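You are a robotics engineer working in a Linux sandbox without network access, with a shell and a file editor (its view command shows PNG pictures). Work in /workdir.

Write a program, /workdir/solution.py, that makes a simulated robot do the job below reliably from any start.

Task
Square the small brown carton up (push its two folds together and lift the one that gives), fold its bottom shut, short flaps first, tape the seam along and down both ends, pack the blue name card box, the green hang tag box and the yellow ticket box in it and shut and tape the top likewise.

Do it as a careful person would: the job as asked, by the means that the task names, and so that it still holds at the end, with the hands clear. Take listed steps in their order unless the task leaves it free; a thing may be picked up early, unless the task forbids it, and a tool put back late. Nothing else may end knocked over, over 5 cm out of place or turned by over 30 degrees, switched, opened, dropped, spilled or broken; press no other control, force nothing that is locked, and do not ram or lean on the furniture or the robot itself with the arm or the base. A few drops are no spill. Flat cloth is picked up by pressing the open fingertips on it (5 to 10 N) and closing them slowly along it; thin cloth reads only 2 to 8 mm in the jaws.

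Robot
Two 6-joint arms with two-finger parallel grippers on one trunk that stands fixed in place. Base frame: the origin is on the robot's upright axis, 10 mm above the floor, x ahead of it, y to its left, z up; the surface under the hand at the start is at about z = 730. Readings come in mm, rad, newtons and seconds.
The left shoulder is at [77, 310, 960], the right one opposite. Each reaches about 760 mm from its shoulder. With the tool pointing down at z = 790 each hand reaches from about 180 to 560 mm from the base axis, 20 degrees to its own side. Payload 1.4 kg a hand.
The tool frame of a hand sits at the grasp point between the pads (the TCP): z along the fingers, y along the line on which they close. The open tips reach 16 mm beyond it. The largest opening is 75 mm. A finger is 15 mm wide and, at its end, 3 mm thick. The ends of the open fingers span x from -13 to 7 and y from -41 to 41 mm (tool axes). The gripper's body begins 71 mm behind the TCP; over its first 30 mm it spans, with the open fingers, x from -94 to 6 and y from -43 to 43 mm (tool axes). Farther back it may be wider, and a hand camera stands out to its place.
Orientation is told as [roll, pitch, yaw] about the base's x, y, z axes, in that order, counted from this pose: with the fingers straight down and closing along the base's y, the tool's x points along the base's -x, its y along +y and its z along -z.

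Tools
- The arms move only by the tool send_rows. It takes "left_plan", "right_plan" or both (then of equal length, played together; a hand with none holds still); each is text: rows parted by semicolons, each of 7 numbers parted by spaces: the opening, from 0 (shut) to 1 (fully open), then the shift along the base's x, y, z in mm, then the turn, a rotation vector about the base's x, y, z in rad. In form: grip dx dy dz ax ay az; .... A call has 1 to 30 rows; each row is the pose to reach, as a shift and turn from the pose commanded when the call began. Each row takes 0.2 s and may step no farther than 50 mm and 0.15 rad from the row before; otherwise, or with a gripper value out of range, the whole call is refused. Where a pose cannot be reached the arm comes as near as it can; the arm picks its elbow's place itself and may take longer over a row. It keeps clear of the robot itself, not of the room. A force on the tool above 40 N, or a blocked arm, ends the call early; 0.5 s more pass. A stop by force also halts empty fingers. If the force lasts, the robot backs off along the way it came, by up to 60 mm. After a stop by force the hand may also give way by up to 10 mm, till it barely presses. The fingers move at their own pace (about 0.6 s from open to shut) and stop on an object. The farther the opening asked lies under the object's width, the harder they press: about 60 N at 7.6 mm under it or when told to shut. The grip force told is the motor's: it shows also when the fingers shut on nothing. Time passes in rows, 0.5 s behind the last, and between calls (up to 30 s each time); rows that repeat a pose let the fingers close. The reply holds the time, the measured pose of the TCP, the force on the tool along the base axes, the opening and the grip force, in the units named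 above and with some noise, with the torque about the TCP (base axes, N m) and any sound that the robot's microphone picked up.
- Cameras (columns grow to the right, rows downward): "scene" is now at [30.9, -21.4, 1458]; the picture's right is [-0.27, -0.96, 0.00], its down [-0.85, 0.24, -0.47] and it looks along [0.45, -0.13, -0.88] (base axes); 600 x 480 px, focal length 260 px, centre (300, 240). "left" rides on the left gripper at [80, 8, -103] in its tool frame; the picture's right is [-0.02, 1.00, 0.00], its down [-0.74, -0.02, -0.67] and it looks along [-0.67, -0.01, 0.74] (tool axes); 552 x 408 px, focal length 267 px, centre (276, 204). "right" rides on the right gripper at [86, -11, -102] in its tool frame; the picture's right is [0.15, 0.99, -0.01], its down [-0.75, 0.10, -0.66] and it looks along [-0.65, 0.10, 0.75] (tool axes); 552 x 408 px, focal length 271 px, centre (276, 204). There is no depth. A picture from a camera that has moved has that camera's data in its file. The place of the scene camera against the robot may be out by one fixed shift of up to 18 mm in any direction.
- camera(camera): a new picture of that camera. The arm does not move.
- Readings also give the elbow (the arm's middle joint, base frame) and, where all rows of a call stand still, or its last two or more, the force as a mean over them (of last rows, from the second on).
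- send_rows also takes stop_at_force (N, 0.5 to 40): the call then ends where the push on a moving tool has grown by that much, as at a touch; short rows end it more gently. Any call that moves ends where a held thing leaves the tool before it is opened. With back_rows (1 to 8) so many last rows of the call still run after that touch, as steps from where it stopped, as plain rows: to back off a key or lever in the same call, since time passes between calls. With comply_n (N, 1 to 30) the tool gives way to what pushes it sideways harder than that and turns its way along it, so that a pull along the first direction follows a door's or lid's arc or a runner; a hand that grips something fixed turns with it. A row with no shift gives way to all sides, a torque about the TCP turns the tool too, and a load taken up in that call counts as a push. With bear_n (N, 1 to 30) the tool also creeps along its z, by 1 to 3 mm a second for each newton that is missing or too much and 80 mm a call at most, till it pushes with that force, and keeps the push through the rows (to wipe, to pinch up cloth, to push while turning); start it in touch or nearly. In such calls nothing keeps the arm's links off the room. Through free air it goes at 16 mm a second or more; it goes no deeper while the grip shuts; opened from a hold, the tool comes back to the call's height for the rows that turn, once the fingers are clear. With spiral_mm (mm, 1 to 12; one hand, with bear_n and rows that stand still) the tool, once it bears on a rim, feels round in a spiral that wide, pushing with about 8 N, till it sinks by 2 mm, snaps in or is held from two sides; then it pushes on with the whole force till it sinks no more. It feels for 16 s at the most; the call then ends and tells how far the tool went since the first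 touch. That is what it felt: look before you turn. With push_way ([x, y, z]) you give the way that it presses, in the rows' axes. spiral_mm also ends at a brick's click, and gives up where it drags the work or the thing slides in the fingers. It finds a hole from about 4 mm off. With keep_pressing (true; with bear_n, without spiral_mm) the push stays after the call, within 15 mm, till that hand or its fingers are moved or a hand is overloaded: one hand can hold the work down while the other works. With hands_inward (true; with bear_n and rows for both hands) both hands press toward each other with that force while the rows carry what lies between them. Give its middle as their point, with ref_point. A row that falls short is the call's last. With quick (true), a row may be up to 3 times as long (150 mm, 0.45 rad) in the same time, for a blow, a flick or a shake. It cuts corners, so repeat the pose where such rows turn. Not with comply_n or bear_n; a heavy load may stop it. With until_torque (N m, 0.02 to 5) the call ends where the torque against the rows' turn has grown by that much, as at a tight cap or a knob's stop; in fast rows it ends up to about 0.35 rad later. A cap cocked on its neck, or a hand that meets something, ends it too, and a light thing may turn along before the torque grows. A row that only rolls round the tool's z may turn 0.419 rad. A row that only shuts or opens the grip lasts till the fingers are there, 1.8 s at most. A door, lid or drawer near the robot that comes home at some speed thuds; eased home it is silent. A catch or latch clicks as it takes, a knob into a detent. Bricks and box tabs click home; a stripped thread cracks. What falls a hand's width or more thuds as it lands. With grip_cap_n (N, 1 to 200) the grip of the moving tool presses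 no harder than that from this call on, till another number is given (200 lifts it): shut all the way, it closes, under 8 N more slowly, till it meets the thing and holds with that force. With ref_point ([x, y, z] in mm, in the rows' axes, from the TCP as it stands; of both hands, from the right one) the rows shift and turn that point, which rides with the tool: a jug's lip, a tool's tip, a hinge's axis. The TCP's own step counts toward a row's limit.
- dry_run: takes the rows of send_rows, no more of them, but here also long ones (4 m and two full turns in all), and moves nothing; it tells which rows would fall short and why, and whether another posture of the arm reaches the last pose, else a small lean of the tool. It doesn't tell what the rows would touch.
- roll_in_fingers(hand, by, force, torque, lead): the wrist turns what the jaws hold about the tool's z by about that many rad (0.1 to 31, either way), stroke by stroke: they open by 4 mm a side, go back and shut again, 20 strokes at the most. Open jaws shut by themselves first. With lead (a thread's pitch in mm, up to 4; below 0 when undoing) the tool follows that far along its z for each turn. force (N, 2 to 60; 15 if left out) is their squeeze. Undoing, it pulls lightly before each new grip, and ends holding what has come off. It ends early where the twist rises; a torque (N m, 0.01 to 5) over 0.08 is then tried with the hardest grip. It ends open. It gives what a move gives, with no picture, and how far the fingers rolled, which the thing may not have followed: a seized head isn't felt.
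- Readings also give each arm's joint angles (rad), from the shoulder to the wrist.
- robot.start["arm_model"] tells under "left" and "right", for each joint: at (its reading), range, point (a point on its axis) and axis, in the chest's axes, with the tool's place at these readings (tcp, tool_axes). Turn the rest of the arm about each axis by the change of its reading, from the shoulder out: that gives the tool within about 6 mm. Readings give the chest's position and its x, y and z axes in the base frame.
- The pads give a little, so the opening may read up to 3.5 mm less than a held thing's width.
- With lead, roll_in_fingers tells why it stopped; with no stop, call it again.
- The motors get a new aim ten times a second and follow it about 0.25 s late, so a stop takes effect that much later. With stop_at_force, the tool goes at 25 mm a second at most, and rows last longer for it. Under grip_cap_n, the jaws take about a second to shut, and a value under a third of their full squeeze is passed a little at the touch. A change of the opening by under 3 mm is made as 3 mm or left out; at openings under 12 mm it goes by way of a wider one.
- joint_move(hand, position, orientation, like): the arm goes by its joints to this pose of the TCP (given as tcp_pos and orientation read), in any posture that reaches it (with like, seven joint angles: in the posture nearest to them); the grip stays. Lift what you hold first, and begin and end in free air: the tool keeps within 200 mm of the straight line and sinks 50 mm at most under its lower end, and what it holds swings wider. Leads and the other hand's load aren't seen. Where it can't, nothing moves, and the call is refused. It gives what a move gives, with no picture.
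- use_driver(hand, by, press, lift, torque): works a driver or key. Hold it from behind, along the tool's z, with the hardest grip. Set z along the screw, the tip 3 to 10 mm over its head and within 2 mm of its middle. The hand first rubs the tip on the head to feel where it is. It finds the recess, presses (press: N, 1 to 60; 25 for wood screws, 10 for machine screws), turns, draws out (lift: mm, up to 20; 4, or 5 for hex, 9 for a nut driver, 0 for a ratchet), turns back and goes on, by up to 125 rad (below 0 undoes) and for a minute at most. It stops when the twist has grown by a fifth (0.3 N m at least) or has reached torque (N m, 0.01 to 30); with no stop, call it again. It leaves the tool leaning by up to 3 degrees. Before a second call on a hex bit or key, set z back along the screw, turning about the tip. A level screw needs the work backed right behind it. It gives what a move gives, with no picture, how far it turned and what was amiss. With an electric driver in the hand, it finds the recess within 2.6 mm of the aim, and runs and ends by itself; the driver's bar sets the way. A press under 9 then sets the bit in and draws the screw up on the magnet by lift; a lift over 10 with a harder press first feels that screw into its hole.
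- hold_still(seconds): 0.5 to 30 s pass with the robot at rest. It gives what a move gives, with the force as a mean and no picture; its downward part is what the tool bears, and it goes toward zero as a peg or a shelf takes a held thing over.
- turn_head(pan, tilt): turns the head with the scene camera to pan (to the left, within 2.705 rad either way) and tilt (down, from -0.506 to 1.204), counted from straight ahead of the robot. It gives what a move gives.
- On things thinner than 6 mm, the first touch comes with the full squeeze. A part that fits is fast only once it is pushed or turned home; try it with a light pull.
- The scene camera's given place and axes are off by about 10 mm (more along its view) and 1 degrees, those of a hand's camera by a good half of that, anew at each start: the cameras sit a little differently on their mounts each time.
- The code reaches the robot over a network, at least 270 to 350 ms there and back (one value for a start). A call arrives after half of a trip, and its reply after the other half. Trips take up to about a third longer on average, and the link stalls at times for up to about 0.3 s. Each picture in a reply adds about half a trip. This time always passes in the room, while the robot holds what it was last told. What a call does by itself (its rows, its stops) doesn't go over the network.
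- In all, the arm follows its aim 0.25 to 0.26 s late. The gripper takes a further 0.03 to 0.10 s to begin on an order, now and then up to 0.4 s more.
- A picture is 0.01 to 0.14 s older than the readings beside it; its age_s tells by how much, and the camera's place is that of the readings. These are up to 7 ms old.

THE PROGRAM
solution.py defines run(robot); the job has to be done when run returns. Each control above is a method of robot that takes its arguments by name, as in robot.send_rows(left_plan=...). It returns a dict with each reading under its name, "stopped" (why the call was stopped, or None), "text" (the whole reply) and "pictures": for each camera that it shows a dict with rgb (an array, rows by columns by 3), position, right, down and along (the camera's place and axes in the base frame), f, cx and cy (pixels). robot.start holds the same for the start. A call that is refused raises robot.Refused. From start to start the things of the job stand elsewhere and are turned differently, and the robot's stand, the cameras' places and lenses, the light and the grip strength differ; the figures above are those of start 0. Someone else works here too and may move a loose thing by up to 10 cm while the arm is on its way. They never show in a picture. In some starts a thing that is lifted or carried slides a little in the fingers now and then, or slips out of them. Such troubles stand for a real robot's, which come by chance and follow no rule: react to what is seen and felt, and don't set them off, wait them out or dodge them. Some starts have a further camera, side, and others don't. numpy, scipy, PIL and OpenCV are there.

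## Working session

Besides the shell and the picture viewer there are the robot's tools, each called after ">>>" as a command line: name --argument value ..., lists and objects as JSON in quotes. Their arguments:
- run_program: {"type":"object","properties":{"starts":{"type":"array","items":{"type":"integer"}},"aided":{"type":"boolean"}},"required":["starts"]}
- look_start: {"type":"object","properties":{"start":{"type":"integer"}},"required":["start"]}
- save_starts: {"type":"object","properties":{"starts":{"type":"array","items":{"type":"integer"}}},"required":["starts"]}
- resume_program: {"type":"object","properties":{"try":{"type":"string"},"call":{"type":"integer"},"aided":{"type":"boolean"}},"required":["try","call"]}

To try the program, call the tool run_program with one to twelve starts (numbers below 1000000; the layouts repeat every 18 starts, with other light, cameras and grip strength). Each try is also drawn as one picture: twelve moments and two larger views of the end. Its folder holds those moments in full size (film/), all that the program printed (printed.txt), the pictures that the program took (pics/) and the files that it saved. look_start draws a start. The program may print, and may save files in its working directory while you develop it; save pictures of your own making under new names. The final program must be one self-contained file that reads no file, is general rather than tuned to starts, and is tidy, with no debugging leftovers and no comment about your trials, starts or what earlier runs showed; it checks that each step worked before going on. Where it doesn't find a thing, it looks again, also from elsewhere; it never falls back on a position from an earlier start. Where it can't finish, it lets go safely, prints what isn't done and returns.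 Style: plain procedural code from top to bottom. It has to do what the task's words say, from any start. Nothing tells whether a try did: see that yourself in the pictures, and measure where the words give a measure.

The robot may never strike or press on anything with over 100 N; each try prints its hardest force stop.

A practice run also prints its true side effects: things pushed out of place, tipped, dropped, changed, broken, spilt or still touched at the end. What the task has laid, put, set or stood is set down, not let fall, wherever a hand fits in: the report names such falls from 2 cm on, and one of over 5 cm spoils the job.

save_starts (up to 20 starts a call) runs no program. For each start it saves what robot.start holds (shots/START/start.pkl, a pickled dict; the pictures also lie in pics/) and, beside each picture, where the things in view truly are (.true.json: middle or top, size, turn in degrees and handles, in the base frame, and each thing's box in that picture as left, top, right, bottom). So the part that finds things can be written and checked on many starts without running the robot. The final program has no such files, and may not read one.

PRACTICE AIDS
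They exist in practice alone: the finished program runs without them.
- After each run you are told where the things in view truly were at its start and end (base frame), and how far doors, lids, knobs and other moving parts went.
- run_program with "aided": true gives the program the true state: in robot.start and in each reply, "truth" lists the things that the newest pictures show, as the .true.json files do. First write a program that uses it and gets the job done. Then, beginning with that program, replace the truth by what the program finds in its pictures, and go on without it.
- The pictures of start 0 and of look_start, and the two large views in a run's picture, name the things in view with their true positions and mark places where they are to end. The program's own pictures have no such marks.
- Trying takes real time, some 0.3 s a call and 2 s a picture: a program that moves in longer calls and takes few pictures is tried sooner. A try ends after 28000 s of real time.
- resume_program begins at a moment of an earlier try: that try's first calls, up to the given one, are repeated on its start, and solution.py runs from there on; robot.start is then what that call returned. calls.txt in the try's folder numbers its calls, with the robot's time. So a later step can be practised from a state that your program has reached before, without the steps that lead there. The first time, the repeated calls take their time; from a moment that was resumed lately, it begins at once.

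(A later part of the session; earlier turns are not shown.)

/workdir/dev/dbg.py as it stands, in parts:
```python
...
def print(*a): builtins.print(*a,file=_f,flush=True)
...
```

```bash
cd /workdir && cat src/c_sight.py
```

```text
# ---------------------------------------------------------------- fitting outlines to pictures

CORNERS = np.array([[a, b, c] for a in (-1, 1) for b in (-1, 1) for c in (-1, 1)], float)
EDGES = [(axis, np.insert([a, b], axis, 0.0)) for axis in range(3) for a in (-1.0, 1.0) for b in (-1.0, 1.0)]
BASE_PLATE = block([0, 0, 860], np.eye(3), [330, 1100, 20])


def corners(solid):
    return solid.middle + (CORNERS * solid.half) @ solid.R.T


def in_sight(view, points, margin=6):
    """Which points lie in the picture and are not hidden by the robot."""
    pixels = project(view, points)
    rays = points - view.place
    length = np.linalg.norm(rays, axis=-1)
    seen = (rays @ view.axes[:, 2] > 40) & (pixels > 3).all(-1) & (pixels < np.array(view.rgb.shape[1::-1]) - 4).all(-1)
    for ball in np.vstack(view.arms):
        d = ball[:3] - view.place
        if d @ d > 75 ** 2:
            along = rays @ d / length
            seen &= (along < 0) | (along > length + ball[3]) | (d @ d - along ** 2 > (ball[3] + margin) ** 2)
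    if view.place[2] > 880:
        seen &= view.place[0] + rays[..., 0] * np.minimum(1, (view.place[2] - 870) / np.maximum(-rays[..., 2], 1)) > 168
    return seen


def silhouette(view, solids):
    mask = np.zeros(view.rgb.shape[:2], np.uint8)
    for solid in solids:
        pixels = np.clip(project(view, corners(solid)), -3000, 3000)
        cv2.fillConvexPoly(mask, cv2.convexHull(np.round(pixels * 16).astype(np.int32)), 1, shift=4)
    return mask.astype(np.float32)


def outline(view, solids, spacing=6):
    """Points on the visible outline of the solids: solid's number, place in its axes, pixel, outward normal."""
    number, local, normals = [], [], []
    for i, solid in enumerate(solids):
        eye = (view.place - solid.middle) @ solid.R
        for axis, signs in EDGES:
            if np.sum(signs * eye > solid.half) == 1 and solid.half[axis] > 6:
                count = max(2, int(2 * solid.half[axis] / spacing))
                points = signs + np.outer(np.linspace(-1, 1, count + 2)[1:-1], np.eye(3)[axis])
                out = cross(np.eye(3)[axis], signs * solid.half - eye)
                out = (solid.R @ out * np.sign(out @ signs)) @ view.axes
                number += [i] * count
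                local += list(points)
                normals += [unit(out[:2])] * count
    number, local, normals = np.array(number), np.array(local), np.array(normals)
    points = placed(solids, number, local)
    pixels = project(view, points)
    beside = sample(silhouette(view, solids), pixels[:, None] + normals[:, None] * np.array([[2], [3.5], [6]]))
    keep = (beside.max(1) < 0.5) & in_sight(view, points)
    return number[keep], local[keep], pixels[keep], normals[keep]


def placed(solids, number, local):
    middle, R, half = (np.array([getattr(solid, key) for solid in solids])[number] for key in ("middle", "R", "half"))
    return middle + np.einsum("nij,nj->ni", R, local * half)


def warmth(view):
    """High on brown card; about zero on the table and on anything grey."""
    if not hasattr(view, "warmth"):
        rgb = cv2.GaussianBlur(view.rgb, (0, 0), 0.7) + 12
        view.warmth = np.log(rgb[..., 0] / rgb[..., 2]) * 0.75 + np.log(rgb[..., 0] / rgb[..., 1]) * 0.25
    return view.warmth


def match_outline(view, solids, radius, signal):
    """For each outline point, the place nearby where the signal falls most steeply outward."""
    number, local, pixels, normals = outline(view, solids)
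    if not len(number):
        return Record(number=number, local=local, pixels=pixels, normals=normals, expected=0)
    steps = np.arange(-radius - 3, radius + 3.1, 0.5)
    line = pixels[:, None] + normals[:, None] * steps[:, None]
    tangent = normals[:, None, ::-1] * [1, -1]
    profile = np.mean([sample(signal(view), line + k * tangent) for k in (-1.5, 0, 1.5)], 0)
    fall = -ndimage.gaussian_filter1d(profile, 2, axis=1, order=1)[:, 5:-5] * 7
    steps = steps[5:-5]
    best = 1 + (fall * (1 - 0.4 * (steps / radius) ** 2))[:, 1:-1].argmax(1)
    a, b, c = (fall[np.arange(len(best)), best + k] for k in (-1, 0, 1))
    good = (b > 0.12) & (b >= a) & (b >= c)
    found = pixels + normals * (steps[best] + 0.25 * (c - a) / np.maximum(2 * b - a - c, 1e-6))[:, None]
    return Record(number=number[good], local=local[good], pixels=found[good], normals=normals[good],
                  expected=len(number))


def fit(views, model, start, spread, radii, signal=warmth):
    """Parameters, near the start, at which model(parameters) has the outline that the views show.

    Also gives the share of the outline that is found where the model has it."""
    start, spread = np.array(start, float), np.array(spread, float)

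    def misses(z):
        solids = model(start + z * spread)
        return np.concatenate([np.sum((project(view, placed(solids, m.number, m.local)) - m.pixels) * m.normals, 1)
                               for view, m in zip(views, matches)])

    z = np.zeros(len(start))
    for radius in radii:
        solids = model(start + z * spread)
        matches = [match_outline(view, solids, radius, signal) for view in views]
        miss = misses(z)
        slope = np.column_stack([(misses(z + 0.01 * e) - miss) / 0.01 for e in np.eye(len(z))])
        change = np.zeros(len(z))
        for scale in np.linspace(radius, max(0.5, radius / 5), 6):
            weight = 1 / (1 + ((miss + slope @ change) / scale) ** 2) / (1.5 + scale) ** 2
            change = -np.linalg.solve(slope.T * weight @ slope + np.eye(len(z)), slope.T @ (weight * miss) + z)
        z = z + change
    return start + z * spread, np.sum(np.abs(misses(z)) < 1.5) / max(1, sum(m.expected for m in matches))


# ---------------------------------------------------------------- the carton's shape
# Carton axes: x along the long walls, y from the front wall to the back wall, z toward the bottom flaps.

LENGTH, WIDTH, BOARD, FLAP = 220.0, 140.0, 3.5, 70.5
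LONG_HALF, SHORT_HALF = 45.5, 42.0  # half the height of a long wall, of a short wall
FLAT = 2 * DEG
BOTTOM, TOP = 0, 1


def carton_axes(carton):
    return turn(carton.yaw * Z) @ turn((1 - carton.turns) * np.pi / 2 * X)


def panels(carton):
    """The carton resting on the table: for front, right, back and left in turn the wall, bottom flap and top flap."""
    a, b = LENGTH / 2 * X, WIDTH / 2 * heading(carton.shear)
    hinges = [-a - b, a - b, a + b, b - a, -a - b]
    parts = []
    for k in range(4):
        along, middle = unit(hinges[k + 1] - hinges[k]), (hinges[k] + hinges[k + 1]) / 2
        inward = cross(Z, along)
        middle = middle - BOARD / 2 * inward
        length, half = (WIDTH, SHORT_HALF) if k % 2 else (LENGTH, LONG_HALF)
        parts.append((middle, np.column_stack([along, inward, Z]), [length, BOARD, 2 * half]))
        for end, up in ((BOTTOM, Z), (TOP, -Z)):
            out = np.cos(carton.flaps[end, k]) * up + np.sin(carton.flaps[end, k]) * inward
            parts.append((middle + half * up + FLAP / 2 * out, np.column_stack([along, cross(out, along), out]),
                          [length - 5, BOARD, FLAP]))
    R = carton_axes(carton)
    solids = [block(R @ middle, R @ axes, size) for middle, axes, size in parts]
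    bearing_parts = solids if carton.turns % 2 else solids[::3]
    origin = np.r_[carton.place[:2], S.table - min(corners(solid)[:, 2].min() for solid in bearing_parts)]
    return [block(origin + solid.middle, solid.R, 2 * solid.half) for solid in solids]


def carton_with(carton, **values):
    return Record(**{**vars(carton), **values})


def keep_carton(carton):
    S.carton, S.things["carton"] = carton, panels(carton)


# ---------------------------------------------------------------- finding things on the table

CELL = 3.0
MAP = np.stack(np.meshgrid(np.arange(110, 960, CELL), np.arange(-900, 620, CELL), indexing="ij"), -1)


def top_view(view, height):
    """The picture laid out on a level plane: red and blue against green (logs, grey is 0), brightness, and sight."""
    points = np.dstack([MAP, np.full(MAP.shape[:2], height)])
    rgb = sample(view.rgb, project(view, points)) / S.grey + 2
    return Record(red=np.log(rgb[..., 0] / rgb[..., 1]), blue=np.log(rgb[..., 2] / rgb[..., 1]), light=rgb[..., 1],
                  seen=in_sight(view, points, 4))


def best_place(layers, yaws, allowed=True):
    """Where a pattern fits best. layers: pairs of a map and a function that gives the pattern's weight at (x, y)."""
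    best = -np.inf, None, None
    reach = max(size for _, _, size in layers)
    x, y = np.meshgrid(*[CELL * np.arange(-int(reach / CELL), int(reach / CELL) + 1)] * 2, indexing="ij")
    for yaw in yaws:
        u, v = np.cos(yaw) * x + np.sin(yaw) * y, np.cos(yaw) * y - np.sin(yaw) * x
        score = 0
        for image, pattern, _ in layers:
            weight = pattern(u, v).astype(np.float32)
            score = score + cv2.filter2D(image.astype(np.float32), -1, weight / weight.sum(),
                                         borderType=cv2.BORDER_CONSTANT) / len(layers)
        score = np.where(allowed, score, -9)
        cell = np.unravel_index(score.argmax(), score.shape)
        if score[cell] > best[0]:
            best = score[cell], np.r_[MAP[cell], 0], yaw
    return best


def patch(x0, x1, y0, y1):
    return lambda x, y: (x > x0) & (x < x1) & (y > y0) & (y < y1)


def is_table(top):
    return top.seen & (top.red < -0.08) & (top.red > -0.33) & (top.blue < -0.02) & (top.blue > -0.33)


def is_card(top):
    return top.seen & (top.red > 0.1) & (top.red < 0.33) & (top.blue < -0.18) & (top.blue > -0.6)


def find_table(view):
    """Takes grey from the robot's base plate, then finds the table's top and the leaflet that stands on it."""
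    plate = np.array([[[x, y, 866] for x in (90, 110, 130) for y in (-130, -90, 60, 100)]], float)
    S.grey = np.median(sample(view.rgb, project(view, plate))[0], 0)
    S.grey /= S.grey[1]
    top = top_view(view, S.table)
    parts, count = ndimage.label(ndimage.binary_opening(is_table(top), iterations=3))
    if not count:
        raise Failed("the table is not seen")
    sizes = np.bincount(parts.ravel())[1:]
    green = np.isin(parts, 1 + np.flatnonzero(sizes > 0.08 * sizes.max()))
    hull = cv2.convexHull(np.argwhere(green)[:, ::-1].astype(np.int32))
    S.inland = CELL * ndimage.distance_transform_edt(cv2.fillConvexPoly(np.zeros(green.shape, np.uint8), hull, 1))
    paper = top.seen & (top.red > -0.06) & (S.inland > 0)
    white = paper & (top.red < 0.09) & (np.abs(top.blue) < 0.14) & (top.light > 0.85 * np.median(top.light[green]))
    score, foot, yaw = best_place([(white, patch(0, 22, -210, 210), 250),
                                   (-1.0 * white, patch(-25, 0, -210, 210), 250),
                                   (paper - 1.0 * is_table(top), patch(0, 110, -210, 210), 250)],
                                  np.arange(-40, 41, 2) * DEG, MAP[..., 0] > 450)
    if score < 0.25:
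        raise Failed("the leaflet is not seen")
    R = turn(yaw * Z)
    slant = R @ turn(LEAFLET_LEAN * Y)
    foot[2] = S.table
    S.things["leaflet"] = [block(foot + slant @ [10, 0, 145], slant, [30, 440, 290]),
                           block(foot + R @ [145, 0, 130], R, [100, 440, 260])]


LEAFLET_LEAN = 20 * DEG


def find_flat_carton(view):
    """The flat carton's place, and its turn but for half a circle."""
    top = top_view(view, S.table + 9)
    score, middle, yaw = best_place([(is_card(top) - 1.0 * is_table(top), patch(-180, 180, -116, 116), 220)],
                                    np.arange(-180, 0, 3) * DEG, S.inland > 30)
    if score < 0.45:
        return None
    return Record(place=middle, yaw=yaw, shear=FLAT, flaps=np.zeros((2, 4)), turns=0)


def refit_carton(views, carton, radii=(8, 5, 3, 2), shear=0.0, flaps=0.0, moved=15):
    """The carton as the views show it; shear and flaps tell how far those angles may have changed."""
    def with_values(v):
        return carton_with(carton, place=np.r_[v[:2], 0], yaw=v[2], shear=v[3], flaps=v[4:].reshape(2, 4))

    values, share = fit(views, lambda v: panels(with_values(v)),
                        np.r_[carton.place[:2], carton.yaw, carton.shear, carton.flaps.ravel()],
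                        np.r_[moved, moved, moved / 150, shear, np.broadcast_to(flaps, (2, 4)).ravel()], radii)
    return with_values(values), share


def slot_darkness(views, carton):
    """How dark the slots between the upper layer's flaps are, where this turn of the flat carton has them."""
    along = heading(carton.yaw)
    rows = np.array([[carton.place + (S.table + 12) * Z + x * along + y * cross(Z, along) for x in np.arange(-56, -23, 2)]
                     for y in (-105, -90, -75, -60, 60, 75, 90, 105)])
    dips = []
    for view in views:
        light = sample(view.rgb[..., 0], project(view, rows))[in_sight(view, rows).all(1)]
        dips += list(1 - light.min(1) / np.median(light, 1))
    return np.median(dips) if dips else 0


def right_way_round(views, carton):
    return max((carton, carton_with(carton, yaw=wrap(carton.yaw + np.pi))), key=lambda c: slot_darkness(views, c))


def calibrate(views, carton):
    """Fits the joints' offsets, the cameras' errors and the table's height to views of the flat carton."""
    arm_spread = np.r_[np.array([0.4, 0.4, 0.4, 2.5, 2.5, 2.5]) * DEG, 7, 7, 7, 3.5, 3.5, 3.5, [0.4 * DEG] * 3]

    def model(v):
        S.table, S.camera["scene"].error = v[3], v[4:10]
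        for hand, part in zip(HANDS, (v[10:25], v[25:40])):
            S.arm[hand].offset, S.arm[hand].shift, S.camera[hand].error = part[:6], part[6:9], part[9:]
        for view in views:
            located(view)
        keep_carton(carton_with(carton, place=np.r_[v[:2], 0], yaw=v[2]))
        return S.things["carton"]

    return fit(views, model, np.r_[carton.place[:2], carton.yaw, 740, np.zeros(36)],
               np.r_[20, 20, 0.1, 12, 8, 8, 10, [0.8 * DEG] * 3, arm_spread, arm_spread],
               (45, 35, 25, 16, 10, 6, 4, 3, 2))[1]
```

```bash
cd /workdir && cat dev/dbg.py dev/e7.py dev/e5.py
```

```text
# ---- debug layer (development only)
import builtins, pickle, copy
np.set_printoptions(precision=2,suppress=True,linewidth=200)
_f=open('out.txt','w'); DATA=[]; VERB=[1]; CALLS=[0]
def print(*a): builtins.print(*a,file=_f,flush=True)
class Spy:
    def __init__(s,r): s.r=r; s.start=r.start; s.Refused=r.Refused; s.truth=r.start.get('truth')
    def __getattr__(s,n):
        def f(**k):
            o=getattr(s.r,n)(**k); CALLS[0]+=1; s.truth=o.get('truth',s.truth); return o
        return f
def things():
    T=S.robot.truth; return (T['things'] if isinstance(T,dict) else T) or []
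def truth(name):
    for t in things():
        if t['name']==name: return t
def pic(c): return S.robot.camera(camera=c)['pictures'][c]
def angles(tag='',*cams):
    for c in cams: pic(c)
    o=[]
    for t in things():
        n=t['name']
        if 'now' in t and 'carton' in n: o.append(''.join(w[0] for w in n.split()[3:])+'=%.0f'%t['now'])
        elif n in('small brown carton','red tape gun'): o.append('%s%s y%.0f t%.0f'%(n[0].upper(),np.array(t['centre']).astype(int),t['yaw'],t['tilt']))
        elif 'tape' in n: o.append(str(t))
    print('##',CALLS[0],tag,S.now['time_s'],' '.join(sorted(o)))
_play=play
def play(paths,**o):
    ok=_play(paths,**o)
    ex=[l for l in S.now['text'].split('\n') if not l.startswith(('left_','right_','time_s','chest','head','left joints','right joints'))]
    if not ok or ex: print('NOTE',CALLS[0],S.now['stopped'],ex)
    for h,p in paths.items():
        g=p[-1]; m=[np.minimum(q-LOW,HIGH-q) for q in (posture(h,x)-S.arm[h].offset for x in p)]; m=np.min(m,0)
        if m.min()<0.02: print('LIMIT',CALLS[0],h,m)
        if VERB[0]: print('  ',CALLS[0],h[0],g.place.round(0),'err',(where(h,g.point)-g.place).round(1),'F',np.round(S.now[h+'_force']))
    return ok
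def save(tag):
    pickle.dump({k:v for k,v in vars(S).items() if k not in('robot',)}|{'calls':CALLS[0]},open('state_%s.pkl'%tag,'wb')); print('SAVED',tag,'call',CALLS[0])
def restore(robot,blob):
    import base64,zlib
    d=pickle.loads(zlib.decompress(base64.b64decode(blob))); CALLS[0]=d.pop('calls'); vars(S).update(d); S.robot=robot
def run(robot):
    robot=Spy(robot); wake(robot); VERB[0]=0; learn_cameras(); S.table=740; S.things={'leaflet':[block([720,-200,870],np.eye(3),[200,900,270])]}
    T={}; V=[]
    def see(n,tag):
        v=look(n); V.append((tag,Record(**{**vars(v),'rgb':v.rgb.astype(np.uint8)}))); T.update({t['name']:t for t in things()}); return v
    for h in HANDS: S.arm[h].goal.opening=0
    park(*HANDS); S.now=robot.turn_head(pan=-0.15,tilt=1.05)
    v=see('scene','scene')
    try:
        find_table(v); c=find_flat_carton(v); keep_carton(c)
        for h in HANDS:
            for g in viewpoints(h,c.place+S.table*Z,7): travel(**{h:g}); see(h,'cal')
            names=[n for n in T if ('gun' if h=='right' else 'box') in n]
            for n in names:
                for g in viewpoints(h,np.array(T[n]['centre']),2 if h=='right' else 1,(240,300)): travel(**{h:g}); see(h,n)
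            park(h)
    finally:
        pickle.dump((V,T,S.camera),open('views.pkl','wb'))
def run(robot):
    robot=Spy(robot); wake(robot); zt=737
    c=np.array([332,-135,zt]); u=heading(-93*DEG)
    lean=lambda s,t,u: tool_axes(s*u*np.sin(t*DEG)-Z*np.cos(t*DEG),-cross(Z,u))
    def press(c,u,h,f): return dict(left=aim(c-70*u+h*Z,lean(1,15,u),push=-f*Z),right=aim(c+130*u+h*Z,lean(-1,15,u),push=-f*Z))
    move(by_joints=True,**press(c,u,60,0)); settle(*HANDS); move(step=10,**press(c,u,8,0)); move(**press(c,u,8,5)); angles('pressed','scene')
    c=np.array([410,-80,zt]); u=-Y
    move(step=6,**press(c,u,8,5)); angles('dragged'); move(step=10,**press(c,u,50,0)); angles('up','scene')
    t=truth('small brown carton'); c=np.array(t['centre']); c[2]=zt; u=heading(t['yaw']*DEG)
    LP=np.array([-3,-16.5,16]); w=30
    L=aim(c-128*u+40*Z,lean(1,38,u)); R=aim(c+268*u+40*Z,lean(-1,38,u),w,point=LP)
    move(left=L,right=R); settle(*HANDS)
    move(step=6,left=changed(L,-40*Z,push=-3*Z),right=changed(R,-40*Z,push=-3*Z))
    zl,zr=where('left')[2],where('right',LP)[2]; print('table',zl,zr)
    lw=lambda: truth('small brown carton left wall')['now']
    for hz in (6,8,4):
        L=aim(c-125*u+(zl-zt+1)*Z,lean(1,38,u)); R=aim(c+265*u+(zr-zt+hz)*Z,lean(-1,38,u),w,point=LP)
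        move(step=6,left=L,right=R); settle('right',within=1)
        move(step=3,left=changed(L,22*u,push=-1*Z),right=changed(R,-22*u))
        A,B=where('left'),where('right',LP); print('heights',A[2]-zl,B[2]-zr,np.linalg.norm(A-B))
        for f,up in ((8,0),(16,6),(24,10),(28,14)):
            move(step=6,left=aim(A,L.R,push=f*u-6*Z),right=aim(B+up*Z,R.R,w,-f*u+Z,LP)); angles(str((hz,f,up))); print('D',np.linalg.norm(where('left')-where('right',LP)))
            if lw()>5: break
        if lw()>4: break
    pic('scene')
    if lw()<=4: return
    H=B-141*u-5*Z
    def st(d,f,down=0):
        T=H+141*(u*np.cos(d*DEG)+Z*np.sin(d*DEG)); n=unit(T-A)
        return aim(A,lean(1,np.interp(d,[40,90],[38,55]),u),push=f*n*[1,1,0]-8*Z),aim(T,lean(-1,np.interp(d,[0,45,90,130],[38,55,48,42]),u),w,-f*n-down*Z,LP)
    for d,f,dn in ((12,22,0),(25,15,0),(40,10,0),(55,7,0),(70,5,1),(85,4,2),(98,3,6)):
        l,r=st(d,f,dn); move(step=5,left=l,right=r); angles(str(d)); print('D',np.linalg.norm(where('left')-where('right',LP)))
    pic('scene'); pic('right')
    move(step=10,left=[changed(l,push=NONE),changed(l,-20*u+20*Z,push=NONE),changed(l,-120*u+130*Z,push=NONE)])
    for d in (110,120,130): move(step=5,right=st(d,1,6)[1]); angles(str(d))
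    pic('scene')
    for d,dn in ((115,3),(100,1),(90,0)): move(step=5,right=st(d,0,dn)[1]); angles(str(d))
    move(step=10,right=changed(S.arm['right'].goal,40*u+30*Z)); angles('free','scene'); robot.hold_still(seconds=10); angles('later'); save('sq')
```

```bash
cd /workdir && cat dev/off.py dev/fake.py dev/t3.py dev/show.sh dev/mont.py dev/e2.py dev/e4.py; ls runs runs/017_start1 runs/017_start1/* | head -80
```

```text
"""offline helper: loads src parts into one namespace"""
import glob,pickle,json,sys
for f in sorted(glob.glob('/workdir/src/[a-y]_*.py')): exec(compile(open(f).read(),f,'exec'))
np.set_printoptions(precision=2,suppress=True,linewidth=200)
class Fake:
    def __init__(s,st): s.start=st
    def camera(s,camera): return s.start
def load_start(i):
    st=pickle.load(open(f'/workdir/shots/{i}/start.pkl','rb')); wake(Fake(st)); learn_cameras(); S.table=740; S.things={}
    T={}
    for f in glob.glob(f'/workdir/shots/{i}/pics/*.true.json'):
        for t in json.load(open(f))['things']: T[t['name']]=t
    return T
def tile(ims,cols,out='/workdir/dev/m1.png',scale=1):
    ims=[cv2.resize(np.clip(i,0,255).astype(np.uint8),None,fx=scale,fy=scale,interpolation=cv2.INTER_AREA if scale<1 else cv2.INTER_CUBIC) for i in ims]
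    ims=[i if i.ndim==3 else np.dstack([i]*3) for i in ims]
    h=max(i.shape[0] for i in ims); w=max(i.shape[1] for i in ims); M=np.zeros((h*((len(ims)+cols-1)//cols),w*cols,3),np.uint8)
    for k,i in enumerate(ims): M[k//cols*h:k//cols*h+i.shape[0],k%cols*w:k%cols*w+i.shape[1]]=i
    cv2.imwrite(out,M[...,::-1])
def draw(im,v,solids,col=(255,0,0),k=1):
    for s in solids:
        cv2.polylines(im,[cv2.convexHull(np.round(((project(v,corners(s))+0.5)*k-0.5)*16).astype(np.int32))],True,col,1,cv2.LINE_AA,4)
def load_views(d):
    load_start(0); V,T,S.camera=pickle.load(open(d+'/views.pkl','rb'))
    for _,v in V: v.rgb=v.rgb.astype(np.float32)
    return V,T
"""dry executor: ideal robot, start pictures only"""
import pickle,sys,time,os
os.makedirs('/tmp/fk',exist_ok=True); os.chdir('/tmp/fk')
exec(compile(open('/workdir/solution.py').read(),'solution.py','exec'))
class Ideal:
    class Refused(Exception): pass
    def __init__(s,st): s.start=st; s.n=dict(st); s.t=0
    def camera(s,camera): return s.start
    def turn_head(s,**k): return s.n
    def hold_still(s,**k): return s.n
    def send_rows(s,**k):
        s.n=dict(s.n)
        for h in HANDS:
            if h+'_plan' in k:
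                r=np.array([[float(x) for x in a.split()] for a in k[h+'_plan'].split(';')]); z=np.vstack([np.zeros(7),r])
                st=np.linalg.norm(np.diff(z[:,1:4],axis=0),axis=1).max(); an=max(np.linalg.norm(turn_vector(turn(b[4:])@turn(a[4:]).T)) for a,b in zip(z,z[1:]))
                if st>50 or an>0.15: builtins.print('TOO BIG',h,st,an)
                s.n[h+'_tcp_pos']=s.n[h+'_tcp_pos']+r[-1,1:4]; s.n[h+'_width']=75*r[-1,0]
                s.n[h+'_orientation']=Rotation.from_matrix(turn(r[-1,4:])@Rotation.from_euler('xyz',s.n[h+'_orientation']).as_matrix()).as_euler('xyz')
        s.t+=0.85+0.2*len(r); s.n['time_s']=round(s.t,1); s.n['text']=''; s.n['stopped']=None; return s.n
r=Ideal(pickle.load(open('/workdir/shots/%s/start.pkl'%sys.argv[1],'rb'))); t=time.time(); run(r); builtins.print('sim',r.t,'cpu',time.time()-t)
exec(open('/workdir/dev/off.py').read())
import time
for n,d in enumerate(sys.argv[1:]):
    V,T=load_views(d); v=V[0][1]; find_table(v); c=find_flat_carton(v); c,sh=refit_carton([v],c); c=right_way_round([v],c)
    vs=[v for t,v in V if t in('scene','cal')]; t=time.time(); sh=calibrate(vs,c)
    tc=np.array(T['small brown carton back wall']['centre'])-70*heading(T['small brown carton inside']['yaw']*DEG)
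    print(d,'%.1fs share %.2f'%(time.time()-t,sh),'table',round(S.table,1),T['blue name card box']['foot_top_z'][0],(S.carton.place-tc)[:2],round(S.carton.yaw/DEG,1),T['small brown carton inside']['yaw'])
    for h in HANDS: print('  ',S.arm[h].offset/DEG,S.arm[h].shift,S.camera[h].error/[1,1,1,DEG,DEG,DEG])
    print('  ',S.camera['scene'].error/[1,1,1,DEG,DEG,DEG]); ims=[]; o=[]; R={}
    for v in vs:
        m=match_outline(v,S.things['carton'],3,warmth); r=np.sum((project(v,placed(S.things['carton'],m.number,m.local))-m.pixels)*m.normals,1); o.append('%d/%d %.2f+-%.2f'%(len(r),m.expected,np.median(r),1.5*np.median(np.abs(r-np.median(r)))))
        for a,b,e in zip(m.number,m.local,r): R.setdefault((int(a),*(b==1)*1-(b==-1)),[]).append(e)
        im=v.rgb.astype(np.uint8).copy()
        for p in m.pixels: cv2.circle(im,tuple(np.round(p).astype(int)),1,(255,0,0),-1)
        ims.append(im)
    print('  ',*o,sep=' | ')
    if n==0: tile(ims,5,scale=0.56)
    print('  ',*['%d%s:%.1f'%(k[0],''.join('0+-'[i] for i in k[1:]),np.median(e)) for k,e in sorted(R.items()) if len(e)>25])
#!/bin/bash
# usage: show.sh cols scale [glob] [skip] ; montage of the last run's pictures -> dev/m1.png
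d=${RUN:-$(ls -d /workdir/runs/* | tail -1)}
python3 -c "
import sys,glob; sys.path.insert(0,'/workdir/dev')
from mont import mont
mont(sorted(glob.glob('$d/pics/${3:-*}.png'))[${4:-3:}],'/workdir/dev/m1.png',$1,$2,${CROP:-(50,40,550,380)})"
import sys
from PIL import Image
def mont(files,out,cols,scale=1.0,crop=None):
    ims=[Image.open(f).convert('RGB') for f in files]
    if crop: ims=[i.crop(crop) for i in ims]
    ims=[i.resize((int(i.width*scale),int(i.height*scale)),Image.LANCZOS) for i in ims]
    w=max(i.width for i in ims);h=max(i.height for i in ims)
    rows=(len(ims)+cols-1)//cols
    M=Image.new('RGB',(w*cols,h*rows))
    for k,i in enumerate(ims): M.paste(i,((k%cols)*w,(k//cols)*h))
    M.save(out)
if __name__=='__main__':
    mont(sys.argv[4:],sys.argv[1],int(sys.argv[2]),float(sys.argv[3]))
def run(robot):
    init(robot)
    c=np.array([332,-135,737.]); a=np.radians(-93); u=np.array([np.cos(a),np.sin(a),0]); 
    RL=lambda t: frame(u*np.sin(np.radians(t))-Z*np.cos(np.radians(t)),-u-Z*0.5)
    RR=lambda t: frame(-u*np.sin(np.radians(t))-Z*np.cos(np.radians(t)),-u+Z*0.5)
    L0=c-165*u-[6,0,0]; tl=38; tr=38
    jmove(left=tp(L0+60*Z,RL(tl)),right=tp(c+275*u+60*Z,RR(15)))
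    move(left=tp(L0-5*Z,RL(tl)),right=tp(c+275*u+5*Z,RR(15)),step=6); rec()
    move(right=tp(c+190*u+8*Z,RR(15)),step=8); angles('pushed'); rec()
    lw=lambda: truth('small brown carton left wall')['now']
    for hz in (5,7,3):
        move(right=tp(c+205*u+20*Z,RR(tr)),left=tp(L0+15*Z,RL(tl)),step=8)
        move(right=tp(c+205*u-2*Z,RR(tr)),left=tp(L0-5*Z,RL(tl)),step=5)
        z0=tip('right')[2]; print('z0',z0,tip('left')); zc=z0-737+hz+3
        for k in range(3):
            move(right=tp(c+(200-8*k)*u+zc*Z,RR(tr)),step=4); zc+=(z0+hz-tip('right')[2])
        move(right=tp(c+165*u+zc*Z,RR(tr)),step=4)
        P=tip('right'); L=tip('left'); print('## height',P[2]-z0)
        for f,up in ((8,0),(16,6),(24,8),(30,8),(35,8)):
            move(left=loaded('left',tp(L,RL(tl)),u*f-Z*3),right=loaded('right',tp(P+up*Z,RR(tr)),-u*f+2*Z),step=8,turn=0.04); rec()
            angles(str((hz,f,up)),None)
            pass
            if lw()>4 or S.last['stopped']: break
        if lw()>4: break
        move(left=tp(L,RL(tl)),right=tp(P,RR(tr)),step=15)
    pic('scene')
    H=P-141*u-3*Z
    arc=lambda r,d: H+r*(u*np.cos(np.radians(d))+Z*np.sin(np.radians(d)))
    if lw()<=4: return
    def st(d,f,down=2,left=True):
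        T=arc(141,d); n=unit(T-L); k={}
        if left: k['left']=loaded('left',tp(L,RL(min(60,tl+max(0,d-40)*0.4))),n*f*[1,1,0]-Z*3)
        move(right=loaded('right',tp(T,RR(min(60,tr+d*0.4)-max(0,d-90)*0.7)),-n*f-down*Z),step=6,turn=0.04,**k); rec()
    for d,f in ((12,18),(25,13),(40,9),(55,7),(70,6),(80,6),(90,6),(100,6),(110,6),(120,6)):
        st(d,f); angles(str(d),'scene' if d in(90,120) else None)
    move(left=tp(L-25*u+6*Z,RL(60)),step=8)
    for d,f in ((110,2),(100,1),(90,1),(80,0),(70,0),(60,0)):
        st(d,f,0,False); angles('back'+str(d),'scene' if d in(60,) else None)
    move(right=tp(arc(200,60),RR(40))); angles('free'); robot.hold_still(seconds=10); angles('later')
def Rz(a): return rv([0,0,a])
def run(robot):
    init(robot)
    jmove(left=(np.array([260,460,1010.]),R0,0),right=(np.array([200,-300,1010.]),R0,1))
    robot.turn_head(pan=-0.5,tilt=1.05); pic('scene')
    g=truth('tape gun'); c=truth('small brown carton'); print(g,c,[t['name'] for t in (S.last['truth']['things'] if isinstance(S.last['truth'],dict) else S.last['truth'])])
    zt=732; G=Rz(np.radians(34)); gp=np.array([365,-610,zt+29.])
    th=np.radians(22); gx=-62; TG=frame([np.sin(th),0,-np.cos(th)],[0,-1,0]); pg=np.array([gx,-17,0.])
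    p=gp+G@pg; R=G@TG
    bias=[np.zeros(6)]; a=S.arm['right']
    def cmd(p,R,g,F=(0,0,0),at=None):
        q,e=a.ik(p,R,aik('right',p,R))
        if e>1: print('IK',e,q)
        _,_,J=a.jac(q); F=np.array(F,float)
        tau=J.T@np.r_[F,np.cross((p if at is None else at)-p,F)]/1000
        return (*a.fk(np.clip(q+bias[0]+tau/KP,a.rng[:,0]+0.03,a.rng[:,1]-0.03)),g),q
    def settle(p,R,g):
        for k in range(2):
            t,q=cmd(p,R,g); bias[0]+=0.8*(q-joints('right')); move(right=cmd(p,R,g)[0]); rec()
        print('bias',bias[0]*1000)
    jmove(right=(p+100*Z,R,1)); settle(p+100*Z,R,1); pic('right')
    move(right=cmd(p,R,1)[0],step=15); settle(p,R,1); pic('right')
    move(right=cmd(p,R,0)[0]); print(S.last['text']); pic('right')
    move(right=cmd(p+160*Z,R,0)[0],step=15); settle(p+160*Z,R,0); pic('right'); pic('scene')
    def tr(tag):
        T=S.last['truth']; T=T['things'] if isinstance(T,dict) else T
        print('##',tag,[t for t in T if 'tape' in t['name'] or t['name']=='small brown carton'],[l for l in S.last['text'].split('\n') if 'sound' in l.lower() or 'heard' in l.lower()],S.last['right_width'],S.last['right_moment']); rec(tag)
    tr('lifted')
    c={'yaw':-97,'centre':[436.5,-262.5,0]}; cy=np.radians(c['yaw']); u=np.array([np.cos(cy),np.sin(cy),0]); cc=np.array(c['centre']); cc[2]=zt+9; t=-u
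    def gun(s,z,pit,F=(0,0,0)):
        pit=np.radians(pit); X=-t*np.cos(pit)-Z*np.sin(pit); Y=-t*np.sin(pit)+Z*np.cos(pit); G=np.column_stack([X,Y,np.cross(X,Y)])
        ro=cc+u*200+t*s+Z*(z+12); return ro+G@(pg-[141.5,-50.5,0]),G@TG,0,F,ro
    RL=frame(u*0.6-Z*0.8,np.cross(Z,u)); RL=frame(-Z,Rz(-0.9)@[0,1,0])
    jmove(right=cmd(*gun(0,70,70))[0],left=tp(cc-85*u+60*Z,RL)); settle(*gun(0,70,70)[:3]); pic('scene'); pic('right'); tr('above')
    move(left=loaded('left',tp(cc-85*u,RL),-8*Z),step=8); pic('left')
    def st(tag,*a_,step=6,pics=('left',)):
        move(right=cmd(*gun(*a_))[0],step=step,turn=0.06); tr(tag)
        for k in pics: pic(k)
    move(right=cmd(*gun(0,25,70))[0],step=8); settle(*gun(0,25,70)[:3]); tr('near')
    st('press',0,0,70,-4*Z)
    st('roll30',30,0,70,-4*Z)
    st('roll70',70,0,70,-4*Z,pics=('scene','right'))
    st('lift',70,50,70,pics=('scene','right','left'))
    st('lift2',110,50,70,pics=('scene','right'))
    st('down',130,0,70,-4*Z,pics=('scene','right'))
    for pit in (100,125,140,155): st('pit%d'%pit,140,0,pit,-3*Z,step=15,pics=('right',))
    st('up',150,60,155,pics=('scene','right','left'))
    st('up2',60,120,90,step=20,pics=('scene','right','left'))
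runs/017_start1/calls.txt
runs/017_start1/film.png
runs/017_start1/out.txt
runs/017_start1/printed.txt
runs/017_start1/solution.py
runs/017_start1/views.pkl

runs:
002_start1
003_start2
004_start2
005_start2
006_start4
007_start4
008_start12
008_start30
009_start4
010_start4
011_start4
012_start4
013_start30
014_start30
015_start4
016_start10
017_start1
017_start10
017_start13
017_start14
017_start3
017_start5

runs/017_start1:
calls.txt
film
film.png
out.txt
pics
printed.txt
solution.py
views.pkl

runs/017_start1/film:
00_0s.png
01_8s.png
02_14s.png
03_28s.png
04_39s.png
05_47s.png
06_61s.png
07_68s.png
08_80s.png
09_91s.png
10_97s.png
11_109s.png

runs/017_start1/pics:
000_left.json
000_left.png
000_right.json
000_right.png
000_scene.json
000_scene.png
005_scene.json
005_scene.png
008_left.json
008_left.png
010_left.json
010_left.png
013_left.json
013_left.png
016_left.json
016_left.png
019_left.json
019_left.png
021_left.json
021_left.png
024_left.json
024_left.png
027_left.json
027_left.png
```

View /workdir/start0/pics/000_scene.png

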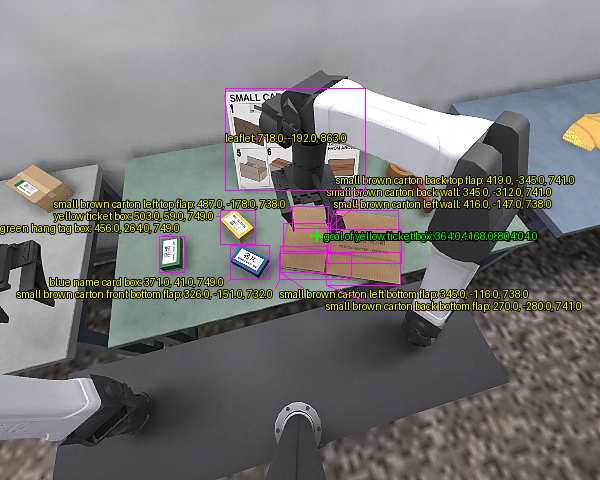

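```bash
cd /workdir && ls runs/003_start2/pics runs/004_start2/pics runs/005_start2/pics runs/006_start4/pics | grep png | tr '\n' ' '; python3 -c "
import json
for t in json.load(open('shots/4/pics/000_scene.true.json'))['things']: print(t)
"; python3 -c "
import json
d=json.load(open('/workdir/shots/4/pics/000_scene.true.json')); print({k:v for k,v in d.items() if k!='things'})"
```

```text
000_left.png 000_right.png 000_scene.png 002_scene.png 004_scene.png 005_right.png 007_right.png 010_right.png 012_right.png 014_right.png 017_scene.png 000_left.png 000_right.png 000_scene.png 002_right.png 000_left.png 000_right.png 000_scene.png 002_right.png 006_right.png 009_right.png 013_right.png 017_right.png 021_right.png 025_right.png 030_right.png 036_left.png 038_left.png 041_left.png 045_left.png 046_right.png 000_left.png 000_right.png 000_scene.png 007_scene.png 008_left.png 009_right.png 011_scene.png 012_right.png 014_scene.png 016_scene.png 018_scene.png 020_scene.png 022_scene.png 026_scene.png 028_scene.png 032_scene.png 035_scene.png 039_scene.png {'name': 'small brown carton', 'centre': [332.0, -135.0, 739.0], 'size': [220.0, 91.0, 4.0], 'yaw': -93.0, 'tilt': 0, 'foot_top_z': [737.0, 740.0]}
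{'name': 'blue name card box', 'centre': [216.0, 116.0, 753.0], 'size': [100.0, 59.0, 32.0], 'yaw': -56.0, 'tilt': 0, 'foot_top_z': [737.0, 769.0], 'box': [237, 299, 281, 333]}
{'name': 'small brown carton inside', 'top': [293.0, -133.0, 810.0], 'size': [208.0, 128.0], 'yaw': -93.0}
{'name': 'green hang tag box', 'centre': [467.0, 128.0, 753.0], 'size': [100.0, 59.0, 32.0], 'yaw': -155.0, 'tilt': 0, 'foot_top_z': [737.0, 769.0], 'box': [243, 222, 274, 257]}
{'name': 'yellow ticket box', 'centre': [349.0, 198.0, 753.0], 'size': [100.0, 59.0, 32.0], 'yaw': 151.0, 'tilt': 0, 'foot_top_z': [737.0, 769.0], 'box': [213, 256, 251, 296]}
{'name': 'small brown carton left wall', 'centre': [334.0, -95.0, 745.0], 'moves': 'turns', 'axis': [-1.0, 0.06, 0.0], 'pivot': [330.0, -165.0, 746.0], 'now': 2.0, 'shut_open': [90.0, 0.0], 'box': [309, 263, 359, 290]}
{'name': 'small brown carton left bottom flap', 'centre': [257.0, -91.0, 745.0], 'handles': [[229.0, -111.0, 746.0]], 'moves': 'turns', 'axis': [-0.06, -1.0, 0.03], 'pivot': [293.0, -93.0, 745.0], 'now': 0.0, 'shut_open': [90.0, 0.0], 'box': [310, 289, 360, 315]}
{'name': 'small brown carton front bottom flap', 'centre': [251.0, -131.0, 739.0], 'handles': [[226.0, -93.0, 739.0]], 'moves': 'turns', 'axis': [0.06, 1.0, 0.0], 'pivot': [287.0, -133.0, 739.0], 'now': 0.0, 'shut_open': [90.0, 0.0], 'box': [310, 292, 390, 317]}
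{'name': 'small brown carton left top flap', 'centre': [412.0, -100.0, 745.0], 'handles': [[439.0, -101.0, 745.0]], 'moves': 'turns', 'axis': [0.06, 1.0, -0.03], 'pivot': [376.0, -98.0, 745.0], 'now': 0.0, 'shut_open': [90.0, 0.0], 'box': [310, 242, 355, 263]}
{'name': 'small brown carton front top flap', 'centre': [413.0, -140.0, 739.0], 'handles': [[441.0, -142.0, 739.0]], 'moves': 'turns', 'axis': [-0.06, -1.0, 0.0], 'pivot': [378.0, -138.0, 739.0], 'now': 0.0, 'shut_open': [90.0, 0.0], 'box': [310, 242, 356, 261]}
{'name': 'small brown carton back wall', 'centre': [324.0, -275.0, 747.0], 'moves': 'turns', 'axis': [-1.0, 0.06, 0.0], 'pivot': [318.0, -385.0, 745.0], 'now': 178.0, 'shut_open': [90.0, 0.0], 'box': [355, 261, 437, 292]}
{'name': 'small brown carton back bottom flap', 'centre': [243.0, -270.0, 747.0], 'handles': [[214.0, -304.0, 747.0]], 'moves': 'turns', 'axis': [-0.06, -1.0, 0.0], 'pivot': [278.0, -272.0, 747.0], 'now': 0.0, 'shut_open': [90.0, 0.0], 'box': [360, 291, 443, 317]}
{'name': 'small brown carton back top flap', 'centre': [405.0, -280.0, 747.0], 'handles': [[432.0, -281.0, 747.0]], 'moves': 'turns', 'axis': [0.06, 1.0, 0.0], 'pivot': [370.0, -278.0, 747.0], 'now': 0.0, 'shut_open': [90.0, 0.0], 'box': [356, 241, 428, 262]}
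{'name': 'leaflet', 'centre': [698.0, -227.0, 870.0], 'size': [420.0, 193.0, 265.0], 'yaw': -92.0, 'tilt': 0, 'foot_top_z': [737.0, 1002.0], 'box': [299, 105, 443, 205]}
{'time_s': 0.0}
```

```bash
cd /workdir && python3 dev/mont.py dev/m1.png 3 1.0 runs/003_start2/pics/0{05,07,10,12,14}_right.png runs/005_start2/pics/006_right.png
```

```text
(no output)
```

View /workdir/dev/m1.png

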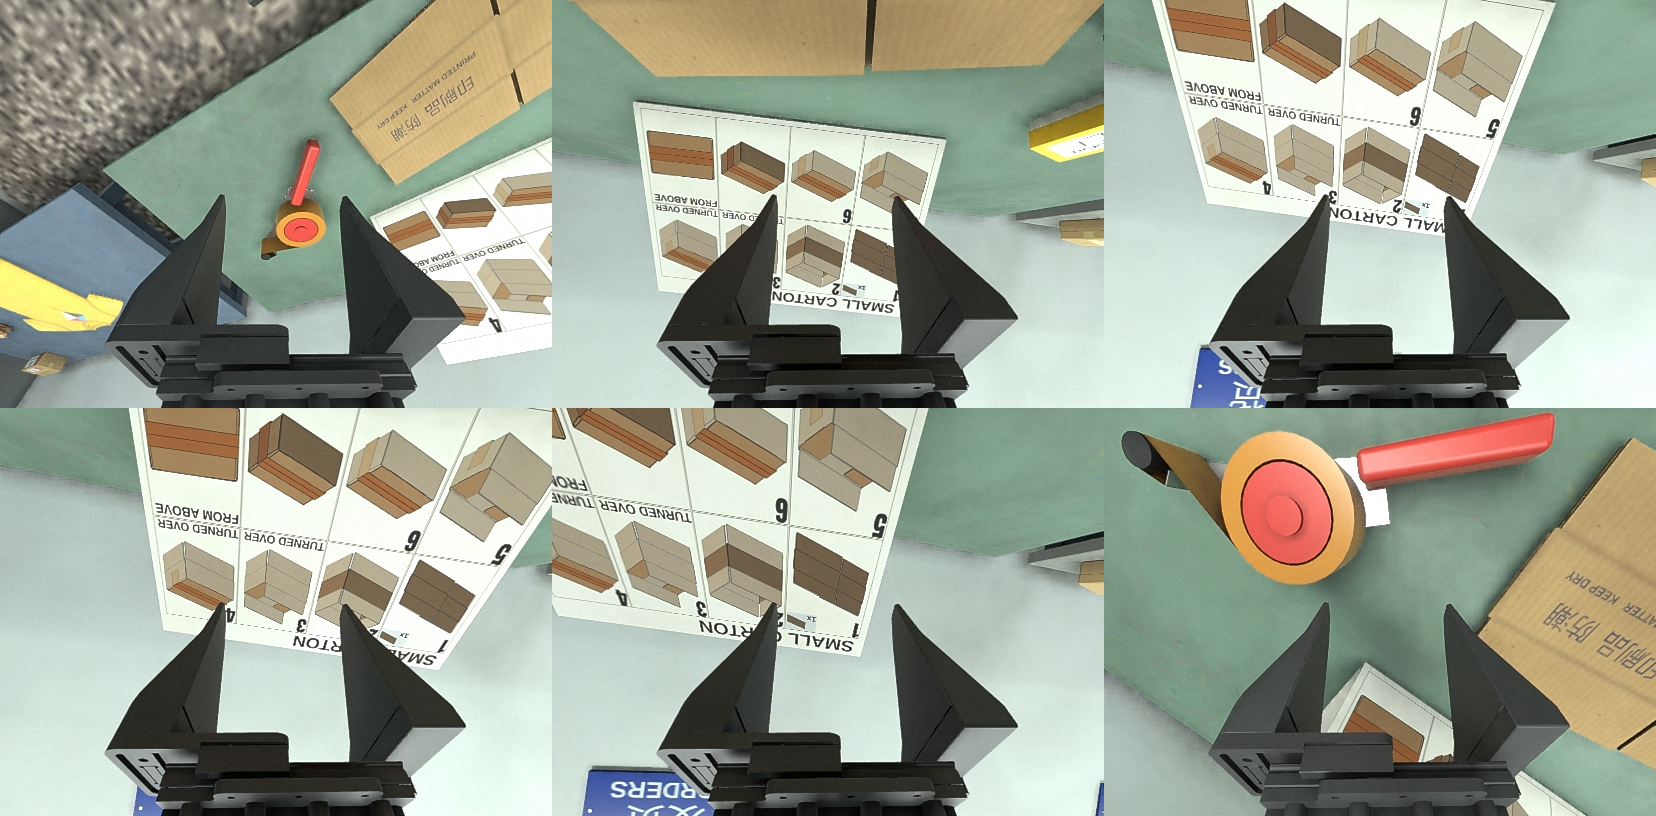

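```bash
cd /workdir && cat runs/017_start10/out.txt | cut -c1-400 | head; cat runs/017_start13/out.txt | cut -c1-400| head -5; tail -3 runs/017_start10/calls.txt | cut -c1-300; python3 dev/mont.py dev/m1.png 2 0.8 runs/017_start10/film/11*.png runs/017_start13/film/11*.png
```

```text
NOTE 17 None ["left hand out of reach, approached as far as the arm can: row 13 (row 13: the arm would meet the robot's body; short by 16.0 mm and 0.087 rad)"]
NOTE 18 None ["left hand out of reach, approached as far as the arm can: row 1 (row 1: the arm would meet the robot's body; short by 17.0 mm and 0.105 rad)"]
NOTE 19 None ["left hand out of reach, approached as far as the arm can: row 1 (row 1: the arm would meet the robot's body; short by 17.0 mm and 0.105 rad)"]
NOTE 17 None ["left hand out of reach, approached as far as the arm can: row 6 (row 6: the arm would meet the robot's body; short by 12.0 mm and 0.052 rad)"]
NOTE 18 None ["left hand out of reach, approached as far as the arm can: row 1 (row 1: the arm would meet the robot's body; short by 22.0 mm and 0.035 rad)"]
NOTE 19 None ["left hand out of reach, approached as far as the arm can: row 1 (row 1: the arm would meet the robot's body; short by 24.0 mm and 0.035 rad)"]
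17 44.2 s send_rows
18 45.3 s send_rows
19 46.4 s send_rows
```

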